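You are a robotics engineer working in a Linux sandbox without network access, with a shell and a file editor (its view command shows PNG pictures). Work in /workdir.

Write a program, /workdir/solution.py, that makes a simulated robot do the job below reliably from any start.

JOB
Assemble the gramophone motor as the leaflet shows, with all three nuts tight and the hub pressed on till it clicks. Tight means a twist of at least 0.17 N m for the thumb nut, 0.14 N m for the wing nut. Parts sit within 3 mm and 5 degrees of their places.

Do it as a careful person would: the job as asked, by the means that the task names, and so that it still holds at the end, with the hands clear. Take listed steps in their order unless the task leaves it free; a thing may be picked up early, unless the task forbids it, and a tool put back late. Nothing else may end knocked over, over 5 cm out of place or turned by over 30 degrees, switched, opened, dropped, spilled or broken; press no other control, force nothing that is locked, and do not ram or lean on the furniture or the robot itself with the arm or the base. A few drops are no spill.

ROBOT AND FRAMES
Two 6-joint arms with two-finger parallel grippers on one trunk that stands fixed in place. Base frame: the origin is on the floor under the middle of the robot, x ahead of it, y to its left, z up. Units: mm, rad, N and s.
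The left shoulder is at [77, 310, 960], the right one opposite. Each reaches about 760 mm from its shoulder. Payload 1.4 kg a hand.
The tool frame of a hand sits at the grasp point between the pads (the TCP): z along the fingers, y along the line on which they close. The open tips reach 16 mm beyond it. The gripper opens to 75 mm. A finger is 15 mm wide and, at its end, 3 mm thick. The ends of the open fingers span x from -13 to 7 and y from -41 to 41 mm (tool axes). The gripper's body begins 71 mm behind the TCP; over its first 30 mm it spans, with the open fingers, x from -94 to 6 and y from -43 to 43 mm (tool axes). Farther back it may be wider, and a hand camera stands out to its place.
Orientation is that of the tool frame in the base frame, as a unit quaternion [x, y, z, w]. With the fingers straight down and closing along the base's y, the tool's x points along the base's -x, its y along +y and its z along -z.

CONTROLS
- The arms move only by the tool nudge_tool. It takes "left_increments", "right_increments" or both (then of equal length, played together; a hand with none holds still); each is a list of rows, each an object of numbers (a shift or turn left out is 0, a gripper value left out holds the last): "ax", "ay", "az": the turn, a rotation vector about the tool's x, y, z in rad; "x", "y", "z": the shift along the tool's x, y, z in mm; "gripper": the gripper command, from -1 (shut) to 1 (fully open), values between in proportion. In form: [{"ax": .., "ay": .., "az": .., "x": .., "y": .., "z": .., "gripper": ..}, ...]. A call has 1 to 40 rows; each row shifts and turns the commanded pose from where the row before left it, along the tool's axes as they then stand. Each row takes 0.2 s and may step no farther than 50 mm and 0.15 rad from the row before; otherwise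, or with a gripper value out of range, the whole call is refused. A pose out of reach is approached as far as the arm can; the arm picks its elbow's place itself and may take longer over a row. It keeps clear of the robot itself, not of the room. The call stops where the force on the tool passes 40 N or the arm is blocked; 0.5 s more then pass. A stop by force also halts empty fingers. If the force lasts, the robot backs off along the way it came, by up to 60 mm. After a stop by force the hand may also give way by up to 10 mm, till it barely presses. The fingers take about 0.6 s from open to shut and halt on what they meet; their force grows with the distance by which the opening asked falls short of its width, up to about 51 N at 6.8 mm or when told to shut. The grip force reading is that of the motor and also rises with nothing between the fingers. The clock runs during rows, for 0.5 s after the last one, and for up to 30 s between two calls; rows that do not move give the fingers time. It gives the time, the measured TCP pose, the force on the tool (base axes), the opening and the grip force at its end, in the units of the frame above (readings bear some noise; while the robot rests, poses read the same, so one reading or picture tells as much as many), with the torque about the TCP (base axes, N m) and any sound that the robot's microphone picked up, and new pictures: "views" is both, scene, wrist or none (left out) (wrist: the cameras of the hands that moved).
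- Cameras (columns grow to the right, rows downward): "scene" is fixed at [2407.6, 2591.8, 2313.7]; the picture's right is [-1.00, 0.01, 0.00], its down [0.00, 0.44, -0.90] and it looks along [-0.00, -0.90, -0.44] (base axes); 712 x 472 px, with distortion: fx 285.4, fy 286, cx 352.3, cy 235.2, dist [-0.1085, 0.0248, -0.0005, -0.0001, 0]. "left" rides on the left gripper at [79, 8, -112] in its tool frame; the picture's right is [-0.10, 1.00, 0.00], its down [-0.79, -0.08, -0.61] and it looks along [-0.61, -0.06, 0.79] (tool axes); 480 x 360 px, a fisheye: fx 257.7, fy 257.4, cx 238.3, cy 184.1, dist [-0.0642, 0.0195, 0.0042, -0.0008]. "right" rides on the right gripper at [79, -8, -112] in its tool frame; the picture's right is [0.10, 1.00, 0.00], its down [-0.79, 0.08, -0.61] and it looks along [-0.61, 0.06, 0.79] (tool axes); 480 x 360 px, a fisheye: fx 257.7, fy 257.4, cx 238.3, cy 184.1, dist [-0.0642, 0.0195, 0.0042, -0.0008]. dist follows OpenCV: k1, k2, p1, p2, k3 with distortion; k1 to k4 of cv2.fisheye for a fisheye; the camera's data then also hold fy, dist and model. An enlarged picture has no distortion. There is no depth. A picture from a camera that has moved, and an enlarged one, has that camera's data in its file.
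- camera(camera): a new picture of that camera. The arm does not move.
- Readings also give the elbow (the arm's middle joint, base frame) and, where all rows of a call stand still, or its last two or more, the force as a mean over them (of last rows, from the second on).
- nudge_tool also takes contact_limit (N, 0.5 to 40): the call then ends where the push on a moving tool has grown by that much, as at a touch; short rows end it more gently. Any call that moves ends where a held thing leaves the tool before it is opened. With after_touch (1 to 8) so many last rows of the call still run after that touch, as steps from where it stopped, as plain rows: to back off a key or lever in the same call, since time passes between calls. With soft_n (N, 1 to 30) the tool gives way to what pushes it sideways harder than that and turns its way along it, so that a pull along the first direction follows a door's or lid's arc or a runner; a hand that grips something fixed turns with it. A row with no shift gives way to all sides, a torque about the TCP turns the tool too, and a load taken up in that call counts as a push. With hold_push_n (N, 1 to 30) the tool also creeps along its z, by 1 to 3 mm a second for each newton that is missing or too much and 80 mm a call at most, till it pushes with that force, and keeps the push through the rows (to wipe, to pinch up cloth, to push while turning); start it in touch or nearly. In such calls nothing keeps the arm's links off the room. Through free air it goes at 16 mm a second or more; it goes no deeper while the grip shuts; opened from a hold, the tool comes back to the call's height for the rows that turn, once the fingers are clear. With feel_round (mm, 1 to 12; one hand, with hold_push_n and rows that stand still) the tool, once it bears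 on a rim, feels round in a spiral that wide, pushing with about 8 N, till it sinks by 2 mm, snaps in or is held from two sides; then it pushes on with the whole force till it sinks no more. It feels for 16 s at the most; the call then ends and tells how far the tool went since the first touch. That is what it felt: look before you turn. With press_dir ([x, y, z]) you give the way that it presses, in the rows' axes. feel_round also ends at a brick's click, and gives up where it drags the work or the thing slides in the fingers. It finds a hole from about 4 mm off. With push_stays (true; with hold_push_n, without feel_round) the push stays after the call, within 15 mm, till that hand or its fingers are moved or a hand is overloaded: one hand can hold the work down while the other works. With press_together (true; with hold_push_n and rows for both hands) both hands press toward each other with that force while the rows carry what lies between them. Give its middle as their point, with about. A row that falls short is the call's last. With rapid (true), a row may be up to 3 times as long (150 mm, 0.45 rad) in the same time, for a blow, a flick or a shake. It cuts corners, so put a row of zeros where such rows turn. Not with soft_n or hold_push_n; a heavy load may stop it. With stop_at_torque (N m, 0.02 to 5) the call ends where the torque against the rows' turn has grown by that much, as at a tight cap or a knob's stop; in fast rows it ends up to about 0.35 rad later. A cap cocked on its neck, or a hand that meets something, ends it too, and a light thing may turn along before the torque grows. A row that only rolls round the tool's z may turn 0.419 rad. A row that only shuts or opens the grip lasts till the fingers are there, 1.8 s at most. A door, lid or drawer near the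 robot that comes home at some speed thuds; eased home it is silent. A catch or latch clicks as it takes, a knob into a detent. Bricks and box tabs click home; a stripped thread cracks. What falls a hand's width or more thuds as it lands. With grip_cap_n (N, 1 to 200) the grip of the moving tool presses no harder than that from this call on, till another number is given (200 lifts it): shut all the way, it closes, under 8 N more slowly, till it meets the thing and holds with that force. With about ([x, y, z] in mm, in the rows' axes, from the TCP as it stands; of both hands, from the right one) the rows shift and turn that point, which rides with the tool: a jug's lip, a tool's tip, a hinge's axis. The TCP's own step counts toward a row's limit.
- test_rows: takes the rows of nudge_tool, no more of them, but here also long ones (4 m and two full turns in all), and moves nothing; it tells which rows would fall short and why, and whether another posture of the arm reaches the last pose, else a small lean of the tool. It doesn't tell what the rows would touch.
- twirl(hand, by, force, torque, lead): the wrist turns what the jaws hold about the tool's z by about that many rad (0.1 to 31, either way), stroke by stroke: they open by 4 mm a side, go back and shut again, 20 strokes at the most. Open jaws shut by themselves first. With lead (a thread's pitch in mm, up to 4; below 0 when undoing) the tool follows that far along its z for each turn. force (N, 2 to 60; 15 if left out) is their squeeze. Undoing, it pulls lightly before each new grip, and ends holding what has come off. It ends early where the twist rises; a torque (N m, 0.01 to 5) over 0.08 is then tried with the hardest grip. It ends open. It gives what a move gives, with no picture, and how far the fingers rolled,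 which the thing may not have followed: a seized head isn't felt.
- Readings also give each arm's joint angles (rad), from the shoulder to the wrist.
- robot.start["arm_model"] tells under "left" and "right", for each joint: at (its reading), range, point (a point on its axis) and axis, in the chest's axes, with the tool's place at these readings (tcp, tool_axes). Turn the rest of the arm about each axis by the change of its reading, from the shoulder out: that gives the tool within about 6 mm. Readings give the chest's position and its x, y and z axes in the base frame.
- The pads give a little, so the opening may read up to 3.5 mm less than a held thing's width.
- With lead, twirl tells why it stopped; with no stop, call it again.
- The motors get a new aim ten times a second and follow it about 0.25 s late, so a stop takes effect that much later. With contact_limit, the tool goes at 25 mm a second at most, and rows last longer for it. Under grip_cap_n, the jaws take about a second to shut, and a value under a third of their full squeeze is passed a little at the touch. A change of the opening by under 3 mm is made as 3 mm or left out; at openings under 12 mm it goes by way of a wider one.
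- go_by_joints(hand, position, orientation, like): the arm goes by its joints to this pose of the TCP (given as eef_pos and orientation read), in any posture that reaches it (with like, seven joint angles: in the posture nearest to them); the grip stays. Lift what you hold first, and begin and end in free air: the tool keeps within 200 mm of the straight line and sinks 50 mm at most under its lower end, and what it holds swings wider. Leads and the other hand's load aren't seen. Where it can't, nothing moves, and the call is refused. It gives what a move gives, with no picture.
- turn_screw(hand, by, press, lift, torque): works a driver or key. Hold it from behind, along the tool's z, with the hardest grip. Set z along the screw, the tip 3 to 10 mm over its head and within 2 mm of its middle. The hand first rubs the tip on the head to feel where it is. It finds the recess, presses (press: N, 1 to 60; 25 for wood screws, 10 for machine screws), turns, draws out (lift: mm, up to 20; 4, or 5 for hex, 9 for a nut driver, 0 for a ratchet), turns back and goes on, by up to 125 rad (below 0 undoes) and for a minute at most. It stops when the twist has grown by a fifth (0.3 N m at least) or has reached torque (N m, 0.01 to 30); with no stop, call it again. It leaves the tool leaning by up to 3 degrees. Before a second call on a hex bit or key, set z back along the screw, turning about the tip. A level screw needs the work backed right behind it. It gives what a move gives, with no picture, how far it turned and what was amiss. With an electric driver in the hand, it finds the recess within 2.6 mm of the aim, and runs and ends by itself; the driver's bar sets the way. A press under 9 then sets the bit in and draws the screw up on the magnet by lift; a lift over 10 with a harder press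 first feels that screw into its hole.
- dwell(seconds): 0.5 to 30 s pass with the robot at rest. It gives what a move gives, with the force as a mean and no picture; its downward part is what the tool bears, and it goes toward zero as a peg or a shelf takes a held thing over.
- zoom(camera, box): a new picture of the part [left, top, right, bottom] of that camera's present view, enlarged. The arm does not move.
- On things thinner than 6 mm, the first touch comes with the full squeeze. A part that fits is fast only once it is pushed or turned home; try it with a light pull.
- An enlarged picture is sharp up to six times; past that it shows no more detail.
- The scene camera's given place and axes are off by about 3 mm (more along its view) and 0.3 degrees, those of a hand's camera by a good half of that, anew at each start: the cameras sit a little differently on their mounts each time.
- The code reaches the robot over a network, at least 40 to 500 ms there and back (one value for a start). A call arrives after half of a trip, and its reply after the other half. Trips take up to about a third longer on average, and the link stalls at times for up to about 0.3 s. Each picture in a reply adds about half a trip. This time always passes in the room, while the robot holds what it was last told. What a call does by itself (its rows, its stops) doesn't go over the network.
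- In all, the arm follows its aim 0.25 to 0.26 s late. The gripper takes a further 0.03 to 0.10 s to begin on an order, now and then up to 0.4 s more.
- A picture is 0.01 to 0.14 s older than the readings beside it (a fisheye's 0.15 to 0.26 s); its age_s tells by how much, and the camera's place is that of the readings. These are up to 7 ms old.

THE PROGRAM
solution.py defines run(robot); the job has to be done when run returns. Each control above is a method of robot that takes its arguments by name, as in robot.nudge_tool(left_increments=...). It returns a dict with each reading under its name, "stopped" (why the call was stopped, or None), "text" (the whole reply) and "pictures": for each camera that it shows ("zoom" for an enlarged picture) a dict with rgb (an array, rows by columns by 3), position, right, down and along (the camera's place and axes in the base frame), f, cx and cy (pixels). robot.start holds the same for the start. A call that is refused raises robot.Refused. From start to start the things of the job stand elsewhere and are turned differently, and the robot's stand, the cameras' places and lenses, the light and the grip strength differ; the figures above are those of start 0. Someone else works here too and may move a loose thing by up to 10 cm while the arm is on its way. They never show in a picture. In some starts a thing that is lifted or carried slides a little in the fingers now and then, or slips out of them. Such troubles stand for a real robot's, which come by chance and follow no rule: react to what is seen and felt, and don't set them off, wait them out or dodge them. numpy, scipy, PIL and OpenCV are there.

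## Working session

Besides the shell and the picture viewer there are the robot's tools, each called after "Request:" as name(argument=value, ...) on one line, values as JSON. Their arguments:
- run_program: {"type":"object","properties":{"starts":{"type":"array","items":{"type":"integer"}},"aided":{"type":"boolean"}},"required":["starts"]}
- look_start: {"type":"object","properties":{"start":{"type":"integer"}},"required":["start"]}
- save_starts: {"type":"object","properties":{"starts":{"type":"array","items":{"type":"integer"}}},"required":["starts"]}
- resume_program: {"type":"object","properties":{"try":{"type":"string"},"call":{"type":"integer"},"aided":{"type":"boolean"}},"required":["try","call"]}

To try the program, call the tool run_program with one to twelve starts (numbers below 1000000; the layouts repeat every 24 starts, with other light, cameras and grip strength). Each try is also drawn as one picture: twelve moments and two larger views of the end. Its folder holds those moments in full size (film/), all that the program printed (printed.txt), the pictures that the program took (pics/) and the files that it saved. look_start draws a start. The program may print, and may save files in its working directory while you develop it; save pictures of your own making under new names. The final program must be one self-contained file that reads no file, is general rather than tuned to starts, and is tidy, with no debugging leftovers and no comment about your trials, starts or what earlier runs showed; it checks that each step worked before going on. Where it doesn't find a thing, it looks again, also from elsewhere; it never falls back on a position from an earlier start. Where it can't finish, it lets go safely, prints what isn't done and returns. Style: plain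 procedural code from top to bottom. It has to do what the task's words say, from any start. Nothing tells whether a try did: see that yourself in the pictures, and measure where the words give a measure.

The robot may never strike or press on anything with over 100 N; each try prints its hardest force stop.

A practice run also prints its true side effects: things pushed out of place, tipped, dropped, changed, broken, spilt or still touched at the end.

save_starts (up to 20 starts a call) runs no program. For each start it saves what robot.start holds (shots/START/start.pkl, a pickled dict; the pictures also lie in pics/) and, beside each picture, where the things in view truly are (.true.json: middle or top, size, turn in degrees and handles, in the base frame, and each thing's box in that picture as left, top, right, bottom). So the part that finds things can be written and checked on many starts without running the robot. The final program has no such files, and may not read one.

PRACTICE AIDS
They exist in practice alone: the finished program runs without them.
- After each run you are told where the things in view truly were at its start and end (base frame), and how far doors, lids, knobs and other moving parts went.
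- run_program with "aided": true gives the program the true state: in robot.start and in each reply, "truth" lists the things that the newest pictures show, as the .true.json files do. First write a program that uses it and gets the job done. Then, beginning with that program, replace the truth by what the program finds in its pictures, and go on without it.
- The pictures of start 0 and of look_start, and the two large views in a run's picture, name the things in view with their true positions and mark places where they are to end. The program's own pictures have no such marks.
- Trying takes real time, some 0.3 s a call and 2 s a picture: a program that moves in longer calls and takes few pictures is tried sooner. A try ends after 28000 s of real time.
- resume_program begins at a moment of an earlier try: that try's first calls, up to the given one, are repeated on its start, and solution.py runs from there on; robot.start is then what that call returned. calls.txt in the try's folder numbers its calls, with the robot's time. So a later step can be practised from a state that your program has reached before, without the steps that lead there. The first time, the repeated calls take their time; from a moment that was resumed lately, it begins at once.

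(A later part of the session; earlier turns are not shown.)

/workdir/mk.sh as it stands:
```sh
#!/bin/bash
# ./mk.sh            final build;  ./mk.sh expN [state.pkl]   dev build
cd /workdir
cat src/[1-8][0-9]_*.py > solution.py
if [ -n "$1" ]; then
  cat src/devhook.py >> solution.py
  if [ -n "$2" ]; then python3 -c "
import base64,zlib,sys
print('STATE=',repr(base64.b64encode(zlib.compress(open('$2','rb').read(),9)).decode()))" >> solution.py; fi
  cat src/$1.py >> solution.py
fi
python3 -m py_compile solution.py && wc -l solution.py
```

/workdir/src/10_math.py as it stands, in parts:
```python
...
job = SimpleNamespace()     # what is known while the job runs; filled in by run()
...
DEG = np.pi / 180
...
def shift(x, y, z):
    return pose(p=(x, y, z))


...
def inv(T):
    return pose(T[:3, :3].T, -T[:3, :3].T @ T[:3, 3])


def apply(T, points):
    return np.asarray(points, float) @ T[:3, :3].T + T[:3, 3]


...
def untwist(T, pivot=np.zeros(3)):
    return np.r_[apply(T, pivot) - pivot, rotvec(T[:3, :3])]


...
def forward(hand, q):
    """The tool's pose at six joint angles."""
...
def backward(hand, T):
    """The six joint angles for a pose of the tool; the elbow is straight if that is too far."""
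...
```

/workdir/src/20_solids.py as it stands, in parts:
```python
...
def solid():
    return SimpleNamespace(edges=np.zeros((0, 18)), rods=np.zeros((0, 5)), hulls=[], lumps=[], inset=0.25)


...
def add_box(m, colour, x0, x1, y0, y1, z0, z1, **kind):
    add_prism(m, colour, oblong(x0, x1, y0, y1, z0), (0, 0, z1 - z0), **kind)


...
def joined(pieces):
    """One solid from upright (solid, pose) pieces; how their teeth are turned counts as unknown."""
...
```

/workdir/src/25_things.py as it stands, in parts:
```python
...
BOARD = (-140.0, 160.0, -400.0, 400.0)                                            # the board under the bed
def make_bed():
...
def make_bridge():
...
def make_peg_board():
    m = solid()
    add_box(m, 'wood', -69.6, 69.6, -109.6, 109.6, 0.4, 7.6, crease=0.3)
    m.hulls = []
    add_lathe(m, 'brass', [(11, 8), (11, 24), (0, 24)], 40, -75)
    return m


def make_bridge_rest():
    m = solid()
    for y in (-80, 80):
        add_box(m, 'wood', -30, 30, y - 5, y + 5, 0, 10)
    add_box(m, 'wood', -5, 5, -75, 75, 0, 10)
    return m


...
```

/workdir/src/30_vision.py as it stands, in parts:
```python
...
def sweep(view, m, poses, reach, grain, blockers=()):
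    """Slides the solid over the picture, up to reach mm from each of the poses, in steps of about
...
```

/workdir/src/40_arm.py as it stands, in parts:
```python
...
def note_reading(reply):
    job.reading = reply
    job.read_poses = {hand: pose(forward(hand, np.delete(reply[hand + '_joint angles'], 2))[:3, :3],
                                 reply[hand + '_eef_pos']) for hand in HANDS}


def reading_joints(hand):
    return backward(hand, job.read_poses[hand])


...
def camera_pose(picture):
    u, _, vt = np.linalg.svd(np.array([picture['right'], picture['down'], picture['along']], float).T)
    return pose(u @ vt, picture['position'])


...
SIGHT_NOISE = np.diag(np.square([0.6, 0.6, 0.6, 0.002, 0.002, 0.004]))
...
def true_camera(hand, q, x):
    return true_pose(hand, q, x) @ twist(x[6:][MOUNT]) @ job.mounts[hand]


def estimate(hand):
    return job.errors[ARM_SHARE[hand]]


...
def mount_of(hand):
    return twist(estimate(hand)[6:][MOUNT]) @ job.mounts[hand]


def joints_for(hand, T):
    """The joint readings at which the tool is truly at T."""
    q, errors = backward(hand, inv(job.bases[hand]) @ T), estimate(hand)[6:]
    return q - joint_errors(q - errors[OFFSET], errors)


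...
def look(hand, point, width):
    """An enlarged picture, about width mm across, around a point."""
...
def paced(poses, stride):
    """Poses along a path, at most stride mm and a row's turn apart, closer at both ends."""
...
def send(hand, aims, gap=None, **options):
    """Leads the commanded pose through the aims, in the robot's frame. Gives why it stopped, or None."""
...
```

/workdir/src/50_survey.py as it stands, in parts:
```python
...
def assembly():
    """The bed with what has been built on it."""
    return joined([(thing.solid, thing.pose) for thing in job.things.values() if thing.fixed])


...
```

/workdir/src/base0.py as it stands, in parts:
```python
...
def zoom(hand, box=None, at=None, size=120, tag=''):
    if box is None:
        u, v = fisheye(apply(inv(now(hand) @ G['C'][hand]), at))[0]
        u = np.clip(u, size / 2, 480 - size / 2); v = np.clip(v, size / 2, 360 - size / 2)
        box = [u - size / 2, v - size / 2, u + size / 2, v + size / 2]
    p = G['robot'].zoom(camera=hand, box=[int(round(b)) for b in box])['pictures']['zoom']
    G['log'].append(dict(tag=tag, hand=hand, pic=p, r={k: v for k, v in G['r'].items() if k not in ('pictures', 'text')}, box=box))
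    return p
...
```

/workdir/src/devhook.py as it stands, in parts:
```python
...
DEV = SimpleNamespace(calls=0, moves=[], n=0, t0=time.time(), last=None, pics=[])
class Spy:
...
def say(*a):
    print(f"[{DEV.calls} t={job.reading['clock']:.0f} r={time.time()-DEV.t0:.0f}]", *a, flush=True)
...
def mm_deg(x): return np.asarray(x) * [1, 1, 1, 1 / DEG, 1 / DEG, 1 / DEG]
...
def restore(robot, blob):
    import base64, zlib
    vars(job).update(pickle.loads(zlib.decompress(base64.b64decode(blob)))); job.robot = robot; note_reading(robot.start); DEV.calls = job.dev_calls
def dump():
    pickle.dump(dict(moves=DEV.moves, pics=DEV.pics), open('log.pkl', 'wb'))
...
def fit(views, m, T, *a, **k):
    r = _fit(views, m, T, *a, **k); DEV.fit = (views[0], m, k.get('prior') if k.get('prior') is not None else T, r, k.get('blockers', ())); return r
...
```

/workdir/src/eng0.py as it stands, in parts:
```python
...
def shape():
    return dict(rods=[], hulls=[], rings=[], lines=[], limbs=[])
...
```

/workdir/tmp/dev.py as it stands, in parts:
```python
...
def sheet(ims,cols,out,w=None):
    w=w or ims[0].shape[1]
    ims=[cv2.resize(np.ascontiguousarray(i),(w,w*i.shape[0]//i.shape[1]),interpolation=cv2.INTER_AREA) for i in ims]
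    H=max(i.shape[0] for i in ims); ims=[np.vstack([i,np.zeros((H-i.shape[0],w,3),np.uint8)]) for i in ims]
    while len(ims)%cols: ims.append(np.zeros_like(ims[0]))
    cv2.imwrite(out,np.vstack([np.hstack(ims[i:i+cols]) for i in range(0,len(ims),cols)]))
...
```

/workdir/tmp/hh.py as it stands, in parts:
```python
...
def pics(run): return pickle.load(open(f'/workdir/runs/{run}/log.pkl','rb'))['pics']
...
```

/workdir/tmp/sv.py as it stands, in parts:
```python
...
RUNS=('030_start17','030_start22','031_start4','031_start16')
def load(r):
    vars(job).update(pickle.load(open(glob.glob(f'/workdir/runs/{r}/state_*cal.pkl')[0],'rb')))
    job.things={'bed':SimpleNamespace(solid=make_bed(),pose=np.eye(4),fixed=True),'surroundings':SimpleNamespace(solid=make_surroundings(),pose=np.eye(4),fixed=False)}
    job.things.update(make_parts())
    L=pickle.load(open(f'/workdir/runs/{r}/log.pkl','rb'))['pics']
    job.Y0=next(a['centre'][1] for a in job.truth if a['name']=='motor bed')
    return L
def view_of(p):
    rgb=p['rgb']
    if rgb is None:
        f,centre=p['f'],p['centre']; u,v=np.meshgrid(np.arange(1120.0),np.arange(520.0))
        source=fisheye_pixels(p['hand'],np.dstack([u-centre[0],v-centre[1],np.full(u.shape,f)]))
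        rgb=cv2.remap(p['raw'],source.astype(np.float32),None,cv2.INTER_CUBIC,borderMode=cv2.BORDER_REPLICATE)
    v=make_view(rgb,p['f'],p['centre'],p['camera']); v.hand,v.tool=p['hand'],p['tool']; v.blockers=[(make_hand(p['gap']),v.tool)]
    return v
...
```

```bash
cd /workdir && cat > tmp/s9.py <<'EOF'
exec(open('/workdir/tmp/sv.py').read())
PEGS={'left pillar':(-40,60),'right pillar':(-40,0),'second wheel':(40,75),'governor':(40,-5),'spindle':(40,-75),'brake':(-35,-65)}
def jres(h,q,cam):
    T=cam@inv(mount_of(h)); return (joints_for(h,T)-q)/DEG
out={}
for r in RUNS:
    L=load(r); print(r)
    m=joined([(make_peg_board(),shift(65,-260,0))]+[(job.things[n].solid,shift(65,-260,0)@shift(*p,8)) for n,p in PEGS.items()]+[(make_bridge_rest(),shift(10,268,0)),(make_bridge(),shift(10,268,10)),(make_bed(),np.eye(4))])
    b=solid(); add_box(b,'steel',*BOARD,-12,0,crease=.5); m.edges=np.vstack([m.edges,b.edges])
    S=list(job.sights)
    for h,q,cam,piv,w in job.sights: print('  S',h[0],(q/DEG).round(0),'c',round(q[1:4].sum()/DEG),jres(h,q,cam).round(1))
    for p in L:
        if p['tag']=='wide':
            v=view_of(p); piv=np.r_[p['spot'],0.]
            f=fit([v],m,np.eye(4),(10,10,10,.03,.03,.03),search=8,pivot=piv); f=fit([v],m,f.pose,(10,10,10,.03,.03,.03),search=3,pivot=piv)
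            q=p['joints']; h=p['hand']; cam=inv(f.pose)@v.camera; mm=untwist(true_camera(h,q,estimate(h))@inv(cam),piv)
            print('  W',h[0],(q/DEG).round(0),'c',round(q[1:4].sum()/DEG),jres(h,q,cam).round(1),round(f.score,2),mm[:3].round(1),(mm[3:]/DEG).round(1))
            w=np.linalg.inv(np.linalg.inv(f.info/30+1e-6*np.eye(6))+SIGHT_NOISE)
            S.append((h,q,cam,piv,w))
    out[r]=S
pickle.dump(out,open('tmp/sights.pkl','wb'))
EOF
python3 tmp/s9.py | cut -c1-260
```

```text
030_start17
  S l [33. 27. 68. 77. 92. 15.] c 172 [ 0.   1.  -2.5  2.   0.1  0.2]
  S l [33. 27. 68. 77. 92. 15.] c 172 [ 0.1  0.8 -2.   1.8  0.2  0.3]
  S l [ 54.  35.  68.  66. 108.  62.] c 169 [ 0.1 -0.   0.1 -0.1  0.1  0.1]
  S l [ 49.  39.  59.  73. 100.  98.] c 172 [ 0.3 -0.9  1.8 -1.1  0.3 -0.2]
  S l [ 64.  25. 100.  35. 132.  62.] c 160 [-0.2  0.  -0.3  0.3 -0.3 -0. ]
  S l [39. 41. 55. 75. 90. -1.] c 172 [ 0.1  0.2 -0.4  0.3  0.1  0.1]
  S l [ 33.  10. 121.   9.  80. -13.] c 141 [ 0.1  0.1  0.4 -0.9  0.2  0.1]
  S l [ 25.  44.  63.  63.  67. -68.] c 170 [ 0.1  0.6 -0.8  0.5 -0.2 -0. ]
  S l [  30.   44.   57.   74.   75. -102.] c 174 [-0.3  0.4 -0.8  0.6 -0.2 -0.3]
  S r [32. 27. 68. 77. 92. 15.] c 171 [ 0.4 -1.1  1.6 -1.   0.5  0.7]
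  S r [32. 27. 68. 77. 92. 15.] c 171 [ 0.  -0.6  0.9 -0.6  0.1  0.2]
  S r [ 48.  28.  80.  65. 108.  63.] c 173 [ 0.1  0.   0.2 -0.3  0.3  0.2]
  S r [ 42.  37.  63.  72. 100.  99.] c 172 [ 0.  -0.3  0.5 -0.2 -0.2 -0.3]
  S r [ 60.  19. 108.  38. 132.  66.] c 165 [-0.1  0.3 -0.3  0.2  0.   0. ]
  S r [32. 39. 58. 76. 91. -0.] c 173 [ 0.2 -0.4  0.8 -0.5  0.2  0.1]
  S r [ 26.   3. 130.  10.  80. -13.] c 143 [ 0.3  0.  -0.1  0.   0.3  0.2]
  S r [ 17.  35.  78.  60.  67. -69.] c 173 [-0.2  0.1 -0.   0.1 -0.3 -0.3]
  S r [  22.   42.   61.   72.   75. -101.] c 175 [-0.1  0.3 -0.6  0.5  0.1 -0.1]
  W l [21. 33. 84. 78. 90. -2.] c 194 [ 0.2  0.3 -0.9  0.5 -0.   0. ] 0.71 [-1.9  1.9 -1.6] [0.  0.1 0.2]
  W l [ 8. 41. 68. 76. 90. -2.] c 184 [-0.1  0.7 -1.5  0.9  0.1  0. ] 0.51 [-2.  -0.8 -1.5] [-0.1 -0.1 -0.1]
  W l [ 5. 47. 58. 59. 90. -2.] c 164 [ 0.1 -0.2  0.3 -0.1  0.3  0. ] 0.53 [-0.1 -0.9 -0.9] [-0.3  0.1 -0. ]
  W l [25. 57. 39. 67. 90. -2.] c 164 [-0.   0.3 -0.6  0.4  0.2 -0. ] 0.54 [-0.3 -1.1 -0.3] [-0.2 -0.  -0.1]
  W l [46. 43. 65. 77. 90. -2.] c 184 [-0.   0.3 -0.9  0.5 -0.3 -0.1] 0.59 [-0.6  2.5 -1.6] [ 0.3 -0.1  0.1]
  W r [ 0. 49. 53. 79. 90. -1.] c 182 [ 0.1  0.2 -0.2 -0.3 -0.1 -0.1] 0.6 [-2.4 -1.8  1.2] [-0.1  0.2 -0.2]
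  W r [ 6. 31. 86. 79. 91. -1.] c 197 [-0.3  0.8 -1.3  0.5 -0.1 -0.2] 0.64 [-3.4  0.5  0. ] [-0.2 -0.1  0.1]
  W r [37. 40. 69. 82. 90. -1.] c 191 [ 0.1 -0.2  0.2 -0.5 -0.1 -0.2] 0.62 [-1.3 -2.8 -0.2] [-0.4  0.3 -0.3]
030_start22
  S l [32. 27. 67. 77. 92. 15.] c 172 [ 0.1  0.3 -0.9  0.8  0.1  0.1]
  S l [32. 27. 67. 77. 92. 15.] c 172 [ 0.2  0.1 -0.4  0.5  0.2  0.2]
  S l [ 53.  37.  67.  66. 108.  62.] c 170 [ 0.3 -0.1  0.3 -0.3  0.4  0.4]
  S l [ 49.  39.  61.  71. 100.  98.] c 171 [ 0.2 -0.5  0.9 -0.6  0.3 -0. ]
  S l [ 64.  25.  99.  35. 131.  62.] c 160 [ 0.  -0.   0.2 -0.2  0.1  0. ]
  S l [39. 42. 53. 77. 90. -1.] c 173 [ 0.2 -0.3  0.6 -0.5  0.2  0.1]
  S l [ 33.  10. 122.   9.  80. -13.] c 141 [ 0.2  0.2  0.3 -0.7  0.2  0.1]
  S l [ 25.  43.  64.  63.  67. -68.] c 170 [-0.3  0.7 -0.9  0.8 -0.6 -0.4]
  S l [  30.   45.   55.   75.   75. -101.] c 175 [-0.3 -0.  -0.   0.1 -0.2 -0.1]
  S r [32. 27. 67. 77. 92. 15.] c 172 [ 0.3 -0.3  0.   0.   0.3  0.5]
  S r [32. 27. 67. 77. 92. 15.] c 172 [-0.1  0.  -0.1  0.1 -0.1 -0.1]
  S r [ 50.  26.  83.  60. 108.  62.] c 168 [-0.1 -0.1  0.4 -0.5  0.1 -0.1]
  S r [ 44.  43.  51.  78. 101.  98.] c 172 [ 0.  -0.2  0.2 -0.2 -0.1 -0.3]
  S r [ 63.  16. 111.  33. 133.  65.] c 160 [-0.3  0.5 -0.9  0.9 -0.3  0.4]
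  S r [34. 45. 48. 82. 91. -2.] c 176 [ 0.2 -0.   0.2 -0.1  0.  -0. ]
  S r [ 27.  -0. 132.   6.  80. -15.] c 138 [ 0.2 -0.1 -0.1  0.3  0.5  0.1]
  S r [ 19.  31.  83.  54.  68. -71.] c 167 [ 0.  -0.  -0.1  0.   0.4  0.3]
  S r [  24.   49.   46.   80.   76. -103.] c 175 [ 0.9 -0.8  1.3 -0.3  0.3  0.5]
  W l [21. 33. 84. 77. 91. -2.] c 194 [ 0.2  0.2 -0.7  0.1  0.2  0.1] 0.73 [-3.6  1.4 -0.8] [-0.   0.4  0.1]
  W l [ 9. 41. 68. 76. 91. -2.] c 184 [-0.1  0.7 -1.5  0.6  0.1  0. ] 0.52 [-3.8 -0.6 -1.2] [-0.1  0.2 -0.1]
  W l [ 5. 49. 55. 61. 91. -1.] c 164 [ 0.1 -0.5  0.7 -0.6  0.2  0.2] 0.53 [-1.3  0.4 -2. ] [-0.1  0.5 -0.1]
  W l [25. 59. 37. 68. 90. -2.] c 164 [ 0.  -0.3  0.4 -0.2  0.2  0.1] 0.57 [-0.4 -0.8 -1. ] [-0.1  0.2 -0.1]
  W l [46. 43. 65. 76. 90. -2.] c 184 [ 0.2  0.1 -0.3 -0.2  0.2  0.1] 0.61 [-2.   2.3 -0.2] [0.2 0.4 0.1]
  W r [ 1. 53. 46. 82. 91. -2.] c 181 [ 1.5 -2.6  5.2 -3.   0.6  0.8] 0.44 [ 3.9 -8.7  1.9] [ 0.6  0.5 -0.8]
  W r [ 7. 26. 94. 71. 91. -3.] c 191 [-0.2  0.3 -0.7  0.2 -0.  -0. ] 0.66 [-3.4  0.6 -1. ] [-0.1  0.2  0.2]
  W r [40. 45. 61. 84. 91. -3.] c 190 [ 0.  -0.  -0.3 -0.3 -0.  -0.3] 0.68 [-2.8 -2.7 -0.6] [-0.5  0.4 -0.3]
031_start4
  S l [45. 42. 43. 84. 92. 17.] c 169 [-0.1  0.9 -2.7  2.   0.1 -0. ]
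  S l [45. 42. 43. 84. 92. 17.] c 169 [-0.   0.2 -0.9  0.7  0.   0. ]
  S l [ 60.  55.  32.  78. 107.  60.] c 166 [-0.2 -0.4  0.6 -0.4 -0.1 -0.3]
  S l [56. 42. 54. 74. 99. 98.] c 171 [ 0.2  0.3 -0.5  0.3  0.   0.4]
  S l [ 69.  37.  80.  37. 130.  61.] c 155 [-0.3  0.3 -0.1 -0.3 -0.4 -0.4]
  S l [48. 46. 47. 80. 89.  1.] c 172 [ 0.1  0.5 -1.1  1.   0.  -0. ]
  S l [ 43.  23. 105.  10.  79.  -9.] c 138 [ 0.4 -0.2 -0.3  0.7  0.8  0.3]
  S l [ 35.  59.  35.  72.  66. -65.] c 166 [ 0.3 -0.7  2.1 -0.6 -0.7 -0. ]
  S l [ 38.  47.  51.  76.  74. -99.] c 174 [-0.5  0.6 -0.9  0.5 -0.6 -0.4]
  S r [32. 27. 68. 77. 92. 15.] c 171 [ 0.4 -0.2  0.1  0.1  0.3  0.6]
  S r [32. 27. 68. 76. 92. 15.] c 171 [ 0.1 -0.1  0.1  0.   0.1  0.2]
  S r [ 40.  15.  97.  58. 108.  69.] c 170 [ 0.2  0.1  0.4 -0.4  0.4  0.3]
  S r [ 33.  38.  62.  80. 100. 104.] c 179 [ 0.1 -0.1  0.1 -0.  -0.  -0.2]
  S r [ 55.  10. 120.  36. 133.  77.] c 166 [ 0.   0.5 -0.2 -0.1  0.3  0.4]
  S r [22. 32. 70. 75. 90.  2.] c 177 [ 0.2  0.2 -0.4  0.2  0.2  0.2]
  S r [ 13. -12. 142.   9.  78. -12.] c 139 [ 0.   0.   0.1 -0.3  0.   0.1]
  S r [  4.  21.  98.  51.  67. -68.] c 170 [-0.2 -0.3  0.6 -0.4 -0.3 -0.3]
  S r [ 10.  42.  59.  79.  76. -99.] c 181 [ 0.   0.6 -1.2  0.8  0.3  0. ]
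  W l [37. 42. 68. 82. 89. -1.] c 192 [ 0.2  0.8 -1.7  1.3 -0.1  0. ] 0.73 [ 0.8  1.8 -2.1] [-0.2 -0.4  0.2]
  W l [22. 46. 59. 77. 89. -1.] c 181 [ 0.2  1.4 -2.9  2.2 -0.2  0.2] 0.52 [ 1.   2.7 -2.5] [-0.  -0.7 -0. ]
  W l [15. 51. 51. 59. 88. -0.] c 161 [ 0.8 -2.1  4.  -2.7  0.7  0.7] 0.37 [ 2.5  4.1 -0.8] [-0.2  0.9 -0. ]
  W l [33. 62. 30. 64. 88.  0.] c 156 [-0.1  1.6 -0.4 -1.  -2.  -1.1] 0.27 [ 2.6  9.6 12.1] [ 1.2 -1.   1.6]
  W l [54. 55. 42. 79. 89. -0.] c 176 [-0.1  1.6 -3.7  2.7 -0.1 -0.1] 0.63 [-0.2 -0.8 -3.3] [-0.4 -0.3  0. ]
  W r [-12.  46.  57.  74.  91.   3.] c 177 [ 0.4  0.2 -0.3  0.1  0.2  0.2] 0.61 [-1.8 -1.5 -0.3] [ 0.2  0.1 -0.1]
  W r [-13.  28.  90.  75.  91.   3.] c 193 [ 0.1  0.2 -0.8  0.3  0.3  0.1] 0.6 [-2.9  1.4 -1.4] [ 0.3  0.2 -0.1]
  W r [24. 33. 83. 77. 90.  3.] c 192 [ 0.3  0.8 -1.5  0.8 -0.   0.1] 0.63 [-2.  -2.5 -1.1] [ 0.1 -0.1 -0.2]
031_start16
  S l [33. 27. 68. 77. 92. 15.] c 172 [ 0.3 -1.2  1.7 -1.   0.3  0.1]
  S l [33. 27. 68. 77. 92. 15.] c 172 [ 0.2 -0.6  1.  -0.7  0.2  0.1]
  S l [ 45.  25.  85.  64. 107.  64.] c 173 [ 0.1 -0.1  0.5 -0.5  0.3  0.2]
  S l [ 39.  37.  64.  73. 100.  99.] c 173 [ 0.1 -0.4  0.3 -0.1 -0.1 -0.3]
  S l [ 58.  16. 112.  37. 132.  66.] c 165 [ 0.1  0.1 -0.  -0.   0.1  0.1]
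  S l [29. 43. 52. 84. 90. -1.] c 179 [ 0.1 -0.2  0.5 -0.5  0.1 -0. ]
  S l [ 22.   0. 132.  11.  79. -14.] c 143 [ 0.1  0.   0.1 -0.3 -0.   0.1]
  S l [ 14.  32.  83.  58.  67. -70.] c 173 [-0.4  0.3 -0.3  0.3 -0.4 -0.4]
  S l [  19.   42.   61.   72.   75. -102.] c 175 [-0.1  0.1 -0.2  0.2 -0.1  0.2]
  S r [32. 27. 68. 77. 92. 15.] c 172 [ 0.2  0.7 -2.1  2.   0.2  0.4]
  S r [32. 27. 68. 77. 92. 15.] c 172 [ 0.   0.2 -0.8  0.9  0.1  0.2]
  S r [ 56.  42.  59.  68. 107.  60.] c 168 [ 0.   0.1  0.1 -0.1  0.2  0.1]
  S r [ 51.  42.  54.  76. 100.  96.] c 173 [ 0.2 -0.6  1.2 -0.8  0.2 -0. ]
  S r [ 66.  29.  94.  35. 131.  60.] c 158 [-0.2  0.2 -0.2 -0.1 -0.2 -0.3]
  S r [43. 42. 54. 75. 91. -2.] c 170 [ 0.1 -0.1  0.1 -0.   0.1  0.1]
  S r [ 37.  14. 117.   8.  80. -13.] c 139 [ 0.4 -0.5  0.7 -0.5  0.6  0.6]
  S r [ 29.  48.  55.  64.  67. -68.] c 168 [-0.1  0.5 -0.7  0.5 -0.4 -0.3]
  S r [  33.   46.   54.   74.   76. -102.] c 174 [-0.1  0.8 -1.7  1.3  0.1 -0.2]
  W l [ 3. 31. 88. 79. 90. -2.] c 197 [-0.   1.2 -2.3  1.2  0.2 -0.2] 0.52 [-5.1 -1.  -2.1] [-0.1 -0.1  0.2]
  W l [-5. 42. 66. 79. 90. -1.] c 187 [-0.   0.5 -1.3  0.6  0.2 -0.1] 0.52 [-3.  -1.7 -1.6] [-0.2  0.1  0.1]
  W l [-5. 51. 52. 64. 90. -1.] c 167 [ 0.1 -1.2  2.3 -1.9  0.2  0. ] 0.54 [-2.2 -0.4 -1.1] [-0.2  0.8  0. ]
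  W l [15. 61. 32. 78. 90. -1.] c 172 [ 0.  -0.1  0.2 -0.2  0.1 -0.1] 0.5 [-0.6 -0.3 -0.2] [-0.1  0.1  0.1]
  W l [33. 37. 75. 79. 90. -2.] c 192 [ 0.1  0.4 -0.9  0.5  0.   0. ] 0.6 [-1.8  1.5 -1.1] [0.  0.1 0. ]
  W r [13. 49. 54. 75. 90. -3.] c 178 [ 0.3  0.8 -1.5  0.7 -0.   0.1] 0.52 [-1.4 -2.9  0.1] [-0.  -0.1 -0.2]
  W r [25. 34. 82. 77. 91. -3.] c 193 [ 0.1  1.1 -2.   1.2 -0.1 -0. ] 0.78 [-2.1 -2.3 -1.4] [ 0.  -0.4 -0.1]
  W r [49. 48. 54. 79. 90. -3.] c 182 [ 0.  -0.4  0.5 -0.5 -0.1 -0.3] 0.63 [-0.7 -1.6 -1.2] [-0.4  0.2 -0.3]
```

```bash
cd /workdir && cat > src/exp20.py <<'EOF'
def run(robot):
    restore(Spy(robot), STATE); job.aims=dict(job.read_poses); hand='right'
    def sight(tag):
        bed, middle = assembly(), np.array([0.0, 0.0, 30.0])
        view = look(hand, middle, 290)
        r = fit([view], bed, sweep(view, bed, [np.eye(4)], 18, 1.2)[0], (20, 20, 20, 0.1, 0.1, 0.1), pivot=middle, search=3)
        r = fit([view], bed, r.pose, (20, 20, 20, 0.1, 0.1, 0.1), pivot=middle, search=1.5)
        say(tag,(reading_joints(hand)/DEG).round(1),round(r.score,2),mm_deg(untwist(r.pose,middle)).round(1),job.reading[hand+'_ft_force'])
    def to(q,stride=30):
        q0=backward(hand,job.aims[hand]); send(hand,paced([forward(hand,x) for x in np.linspace(q0,q,12)],stride))
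    q=reading_joints(hand)
    sight('same'); note_reading(job.robot.dwell(seconds=2)); sight('dwell')
    for tag,d in (('j6+20',(0,0,0,0,0,20)),('j6+60',(0,0,0,0,0,60)),('j6+100',(0,0,0,0,0,100)),('back',(0,0,0,0,0,0)),('j1+4',(4,0,0,0,0,0)),('back',(0,0,0,0,0,0)),('j1-4',(-4,0,0,0,0,0)),('back',(0,0,0,0,0,0)),
                  ('in1',(0,-3,6,-3,0,0)),('in2',(0,-6,12,-6,0,0)),('in3',(0,-10,20,-10,0,0)),('in2',(0,-6,12,-6,0,0)),('back',(0,0,0,0,0,0)),('out1',(0,3,-6,3,0,0)),('out2',(0,6,-12,6,0,0)),('j4-8',(0,0,0,-8,0,0)),('j5+8',(0,0,0,0,8,0)),('back',(0,0,0,0,0,0))):
        to(q+np.array(d)*DEG); sight(tag)
EOF
./mk.sh exp20 runs/030_start22/state_0067_cal.pkl
```

```text
1632 solution.py
```

Request:
resume_program(try="030_start22", call=55, aided=true)

```text
start 22: the program ran to its end; ended at 99 s after 39 calls; force stops 0; side effects: none; picture: runs/032_start22/film.png
truly, at the start (base frame, mm): spring barrel middle [582.0, 112.0, 768.0], turned 129.0 degrees; second wheel middle [570.0, -220.0, 788.0], turned -90.0 degrees; turntable spindle middle [570.0, -370.0, 805.0], turned -90.0 degrees; governor middle [570.0, -300.0, 789.0], turned -90.0 degrees; speed brake middle [497.0, -360.0, 790.0], turned -90.0 degrees; pillar middle [490.0, -235.0, 791.0], turned -90.0 degrees; pillar middle [490.0, -295.0, 791.0], turned -90.0 degrees; motor bridge middle [475.0, 233.0, 771.0], turned -90.0 degrees; pawl middle [314.0, -244.0, 743.0], turned -71.0 degrees; ratchet wheel middle [637.0, 235.0, 751.0], turned -139.0 degrees; thumb nut middle [312.0, -23.0, 747.0], turned -179.0 degrees; thumb nut middle [410.0, -259.0, 759.0], turned -45.0 degrees; wing nut middle [314.0, 87.0, 750.0], turned -151.0 degrees; turntable hub middle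 [609.0, -11.0, 768.0], turned 138.0 degrees; motor bed middle [465.0, -35.0, 804.0], turned -90.0 degrees; bridge rest middle [475.0, 233.0, 757.0], turned -90.0 degrees
truly, at the end (base frame, mm): spring barrel middle [582.0, 112.0, 768.0], turned 129.0 degrees; second wheel middle [570.0, -220.0, 788.0], turned -90.0 degrees; turntable spindle middle [570.0, -370.0, 805.0], turned -90.0 degrees; governor middle [570.0, -300.0, 789.0], turned -90.0 degrees; speed brake middle [497.0, -360.0, 790.0], turned -90.0 degrees; pillar middle [490.0, -235.0, 791.0], turned -90.0 degrees; pillar middle [490.0, -295.0, 791.0], turned -90.0 degrees; motor bridge middle [475.0, 233.0, 771.0], turned -90.0 degrees; pawl middle [314.0, -244.0, 743.0], turned -71.0 degrees; ratchet wheel middle [637.0, 235.0, 751.0], turned -139.0 degrees; thumb nut middle [312.0, -23.0, 747.0], turned -179.0 degrees; thumb nut middle [410.0, -259.0, 759.0], turned -45.0 degrees; wing nut middle [314.0, 87.0, 750.0], turned -151.0 degrees; turntable hub middle [609.0, -11.0, 768.0], turned 138.0 degrees; motor bed middle [465.0, -35.0, 804.0], turned -90.0 degrees; repair board middle [475.0, -35.0, 746.0], turned -90.0 degrees
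[68 t=64 r=86] same [  23.9   49.1   46.1   80.    76.3 -103.3] 0.74 [ 6.5 -3.2 -0.6  0.4 -0.1 -0.4] [1.6, 0.3, 0.0]
[70 t=67 r=90] dwell [  23.8   49.1   46.1   80.    76.3 -103.2] 0.73 [ 6.4 -2.2 -0.   0.6 -0.  -0.8] [-1.7, -1.1, 0.2]
[72 t=69 r=93] j6+20 [ 23.7  49.7  45.7  80.3  76.2 -83.7] 0.75 [ 7.3 -2.8  0.1  0.5 -0.1 -0.9] [-1.4, -1.5, -0.7]
[74 t=71 r=97] j6+60 [ 23.8  49.4  46.   80.1  76.2 -43.6] 0.66 [ 8.  -2.9  2.2  0.3  0.  -1.1] [-10.2, -4.3, -1.9]
[76 t=74 r=101] j6+100 [23.7 49.6 45.6 80.1 76.2 -3.5] 0.71 [ 7.8 -4.7  0.6  0.1  0.1 -1. ] [-1.7, -1.3, 0.7]
[78 t=77 r=107] back [  23.8   49.6   45.9   80.    76.3 -103. ] 0.74 [ 6.8 -2.8  0.4  0.6 -0.  -0.9] [-1.9, -0.5, -0.5]
[80 t=79 r=110] j1+4 [  27.6   49.2   46.7   79.8   76.3 -103.5] 0.71 [ 5.4 -2.1  0.5  0.3 -0.  -0.6] [-0.1, 0.4, -0.1]
[82 t=81 r=113] back [  23.8   49.5   45.5   80.3   76.3 -103.6] 0.73 [ 8.  -4.2  0.1  0.6 -0.  -1. ] [-8.2, -1.4, -1.7]
[84 t=82 r=116] j1-4 [  19.9   49.7   45.8   80.    76.3 -103.5] 0.74 [ 8.5 -4.   0.3  0.8 -0.1 -1.2] [4.2, 1.6, 0.3]
[86 t=84 r=119] back [  23.7   49.7   45.9   80.2   76.3 -103.4] 0.73 [ 6.5 -2.3  0.5  0.6 -0.  -0.8] [-6.0, -1.8, -1.6]
[88 t=85 r=121] in1 [  23.9   47.    51.8   77.3   76.3 -103.3] 0.73 [ 3.5 -1.6  0.2  0.6  0.  -0.7] [3.4, 1.6, 1.1]
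[90 t=87 r=124] in2 [  24.1   44.1   57.7   74.3   76.3 -103.1] 0.73 [-0.3  0.5 -0.2  0.6  0.1 -0.4] [-3.3, -0.4, -1.0]
[92 t=88 r=127] in3 [  23.8   40.    65.7   70.4   76.3 -103.2] 0.72 [-0.6  0.7 -0.3  0.6  0.1 -0.4] [3.1, 0.9, 0.4]
[94 t=90 r=130] in2 [  24.    43.4   57.7   74.2   76.3 -103.2] 0.72 [-1.2  1.8  0.3  0.6  0.2 -0.2] [-8.9, -3.4, -2.7]
[96 t=91 r=133] back [  23.7   49.8   45.1   80.4   76.3 -103.4] 0.74 [ 6.2 -1.5  0.3  0.6  0.1 -0.7] [-6.4, -2.6, -2.0]
[98 t=93 r=136] out1 [  23.4   52.5   39.6   82.6   76.3 -103.5] 0.74 [10.3 -4.8  0.3  0.6  0.  -1.2] [-2.4, -1.2, -1.1]
[100 t=94 r=139] out2 [  23.6   55.5   33.7   82.8   76.3 -103.5] 0.56 [10.9 -4.6 -2.1  0.7  0.5 -1.4] [-8.2, -3.9, -2.3]
[102 t=96 r=142] j4-8 [  24.2   49.9   46.1   71.8   76.4 -103.5] 0.7 [ 8.8 -4.4  0.4  0.7  0.1 -1.1] [5.9, 2.6, 0.9]
[104 t=97 r=145] j5+8 [  23.9   50.1   44.5   80.7   84.2 -103.5] 0.73 [ 9.3 -6.  -0.3  0.2 -0.3 -1. ] [7.0, 2.5, 1.7]
[106 t=99 r=148] back [  24.    50.4   44.3   80.8   76.4 -103.3] 0.73 [ 7.9 -3.1  0.2  0.6 -0.  -1.1] [8.3, 2.5, 1.2]
```

```bash
cd /workdir && python3 - <<'EOF'
s=open('src/exp20.py').read()
i=s.index("    sight('same')")
s=s[:i]+'''    out=[]
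    for tag,d in (('in3',(0,-10,20,-10,0,0)),('out1',(0,3,-6,3,0,0))):
        to(q+np.array(d)*DEG); sight(tag); print(job.reading['text'])
        p=job.robot.camera(camera='scene')['pictures']['scene']; C=inv(camera_pose(p)); pics=[p]
        for pt,w in (((0,0,100),700),((100,0,1100),900),((450,-100,900),600)):
            x=apply(C,pt); u=p['f']*x[:2]/x[2]+[p['cx'],p['cy']]; h=p['f']*w/2/x[2]
            pics.append(job.robot.zoom(camera='scene',box=[int(max(0,u[0]-h)),int(max(0,u[1]-h)),int(min(p['rgb'].shape[1],u[0]+h)),int(min(p['rgb'].shape[0],u[1]+h))])['pictures']['zoom'])
        pics.append(job.robot.camera(camera='left')['pictures']['left'])
        print([ (t['name'],t['centre']) for t in (DEV.last['truth']['things'] if isinstance(DEV.last['truth'],dict) else DEV.last['truth'])])
        out.append(pics)
    pickle.dump(out,open('out.pkl','wb'))
'''
open('src/exp21.py','w').write(s)
EOF
./mk.sh exp21 runs/030_start22/state_0067_cal.pkl
```

```text
1639 solution.py
```

Request:
resume_program(try="030_start22", call=55, aided=true)

```text
start 22: the program ran to its end; ended at 70 s after 14 calls; force stops 0; side effects: none; picture: runs/033_start22/film.png
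truly, at the start (base frame, mm): spring barrel middle [582.0, 112.0, 768.0], turned 129.0 degrees; second wheel middle [570.0, -220.0, 788.0], turned -90.0 degrees; turntable spindle middle [570.0, -370.0, 805.0], turned -90.0 degrees; governor middle [570.0, -300.0, 789.0], turned -90.0 degrees; speed brake middle [497.0, -360.0, 790.0], turned -90.0 degrees; pillar middle [490.0, -235.0, 791.0], turned -90.0 degrees; pillar middle [490.0, -295.0, 791.0], turned -90.0 degrees; motor bridge middle [475.0, 233.0, 771.0], turned -90.0 degrees; pawl middle [314.0, -244.0, 743.0], turned -71.0 degrees; ratchet wheel middle [637.0, 235.0, 751.0], turned -139.0 degrees; thumb nut middle [312.0, -23.0, 747.0], turned -179.0 degrees; thumb nut middle [410.0, -259.0, 759.0], turned -45.0 degrees; wing nut middle [314.0, 87.0, 750.0], turned -151.0 degrees; turntable hub middle [609.0, -11.0, 768.0], turned 138.0 degrees; motor bed middle [465.0, -35.0, 804.0], turned -90.0 degrees; bridge rest middle [475.0, 233.0, 757.0], turned -90.0 degrees
truly, at the end (base frame, mm): spring barrel middle [582.0, 112.0, 768.0], turned 129.0 degrees; second wheel middle [570.0, -220.0, 788.0], turned -90.0 degrees; turntable spindle middle [570.0, -370.0, 805.0], turned -90.0 degrees; governor middle [570.0, -300.0, 789.0], turned -90.0 degrees; speed brake middle [497.0, -360.0, 790.0], turned -90.0 degrees; pillar middle [490.0, -235.0, 791.0], turned -90.0 degrees; pillar middle [490.0, -295.0, 791.0], turned -90.0 degrees; motor bridge middle [475.0, 233.0, 771.0], turned -90.0 degrees; pawl middle [314.0, -244.0, 743.0], turned -71.0 degrees; ratchet wheel middle [637.0, 235.0, 751.0], turned -139.0 degrees; thumb nut middle [312.0, -23.0, 747.0], turned -179.0 degrees; thumb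 nut middle [410.0, -259.0, 759.0], turned -45.0 degrees; wing nut middle [314.0, 87.0, 750.0], turned -151.0 degrees; turntable hub middle [609.0, -11.0, 768.0], turned 138.0 degrees; motor bed middle [465.0, -35.0, 804.0], turned -90.0 degrees; repair board middle [475.0, -35.0, 746.0], turned -90.0 degrees
angles: [0.419, 0.693, 0.0, 1.154, 1.223, 1.33, -1.801]
right_elbow: [231.9, -222.9, 1163.1]
right joints allow a turn about the tool's z of: [4.014, -0.175]
chest position: [-0.0, -0.1, 959.8]
chest axes: [[1.0, 0.0, 0.0], [0.0, 1.0, 0.0], [0.0, 0.0, 1.0]]
head pan, tilt: [0.126, 0.942]
[('spring barrel', [582.0, 112.0, 768.0]), ('second wheel', [570.0, -220.0, 788.0]), ('turntable spindle', [570.0, -370.0, 805.0]), ('governor', [570.0, -300.0, 789.0]), ('speed brake', [497.0, -360.0, 790.0]), ('pillar', [490.0, -235.0, 791.0]), ('pillar', [490.0, -295.0, 791.0]), ('motor bridge', [475.0, 233.0, 771.0]), ('pawl', [314.0, -244.0, 743.0]), ('ratchet wheel', [637.0, 235.0, 751.0]), ('thumb nut', [312.0, -23.0, 747.0]), ('thumb nut', [410.0, -259.0, 759.0]), ('wing nut', [314.0, 87.0, 750.0]), ('turntable hub', [609.0, -11.0, 768.0]), ('motor bed', [465.0, -35.0, 804.0]), ('repair board', [475.0, -35.0, 746.0])]
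[76 t=68 r=14] out1 [  23.7   52.1   40.5   82.6   76.3 -103.7] 0.74 [10.9 -4.3  0.4  0.6 -0.1 -1.1] [-9.4, -4.7, -2.7]
clock: 68.3
left_eef_pos: [264.1, 426.2, 993.9]
left_orientation: [0.007, 1.0, 0.013, 0.006]
left_ft_force: [0.1, -0.7, -0.3]
left_wrist_torque: [0.05, 0.0, 0.02]
left_finger_gap: 75.0
left_gripper_force: 0.0
left_joint angles: [-0.456, 0.003, 0.0, 1.766, 1.351, 1.59, -0.471]
left_elbow: [79.0, 308.9, 1224.2]
right_eef_pos: [524.2, -98.3, 926.8]
right_orientation: [0.891, -0.437, -0.065, -0.109]
right_ft_force: [-9.4, -4.7, -2.7]
right_wrist_torque: [0.07, -0.07, -0.02]
right_finger_gap: 75.0
right_gripper_force: 0.0
right_joint angles: [0.414, 0.908, 0.0, 0.71, 1.442, 1.33, -1.806]
right_elbow: [269.1, -207.8, 1122.1]
right joints allow a turn about the tool's z of: [0.175, -0.175]
chest position: [-0.0, -0.1, 959.8]
chest axes: [[1.0, 0.0, 0.0], [0.0, 1.0, 0.0], [0.0, 0.0, 1.0]]
head pan, tilt: [0.126, 0.942]
[('spring barrel', [582.0, 112.0, 768.0]), ('second wheel', [570.0, -220.0, 788.0]), ('turntable spindle', [570.0, -370.0, 805.0]), ('governor', [570.0, -300.0, 789.0]), ('speed brake', [497.0, -360.0, 790.0]), ('pillar', [490.0, -235.0, 791.0]), ('pillar', [490.0, -295.0, 791.0]), ('motor bridge', [475.0, 233.0, 771.0]), ('pawl', [314.0, -244.0, 743.0]), ('ratchet wheel', [637.0, 235.0, 751.0]), ('thumb nut', [312.0, -23.0, 747.0]), ('thumb nut', [410.0, -259.0, 759.0]), ('wing nut', [314.0, 87.0, 750.0]), ('turntable hub', [609.0, -11.0, 768.0]), ('motor bed', [465.0, -35.0, 804.0]), ('repair board', [475.0, -35.0, 746.0])]
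```

```bash
cd /workdir && cat > tmp/s10.py <<'EOF'
exec(open('/workdir/tmp/dev.py').read())
O=pickle.load(open('runs/033_start22/out.pkl','rb'))
ims=[]
for k in (1,2,3,4):
    a,b=O[0][k]['rgb'],O[1][k]['rgb']
    d=np.clip(128+2*(a.astype(int)-b.astype(int)),0,255).astype(np.uint8)
    ims+=[cv2.resize(x[:,:,::-1],(400,380)) for x in (a,b,d)]
sheet(ims,3,'tmp/o.png')
EOF
python3 tmp/s10.py
```

```text
(no output)
```

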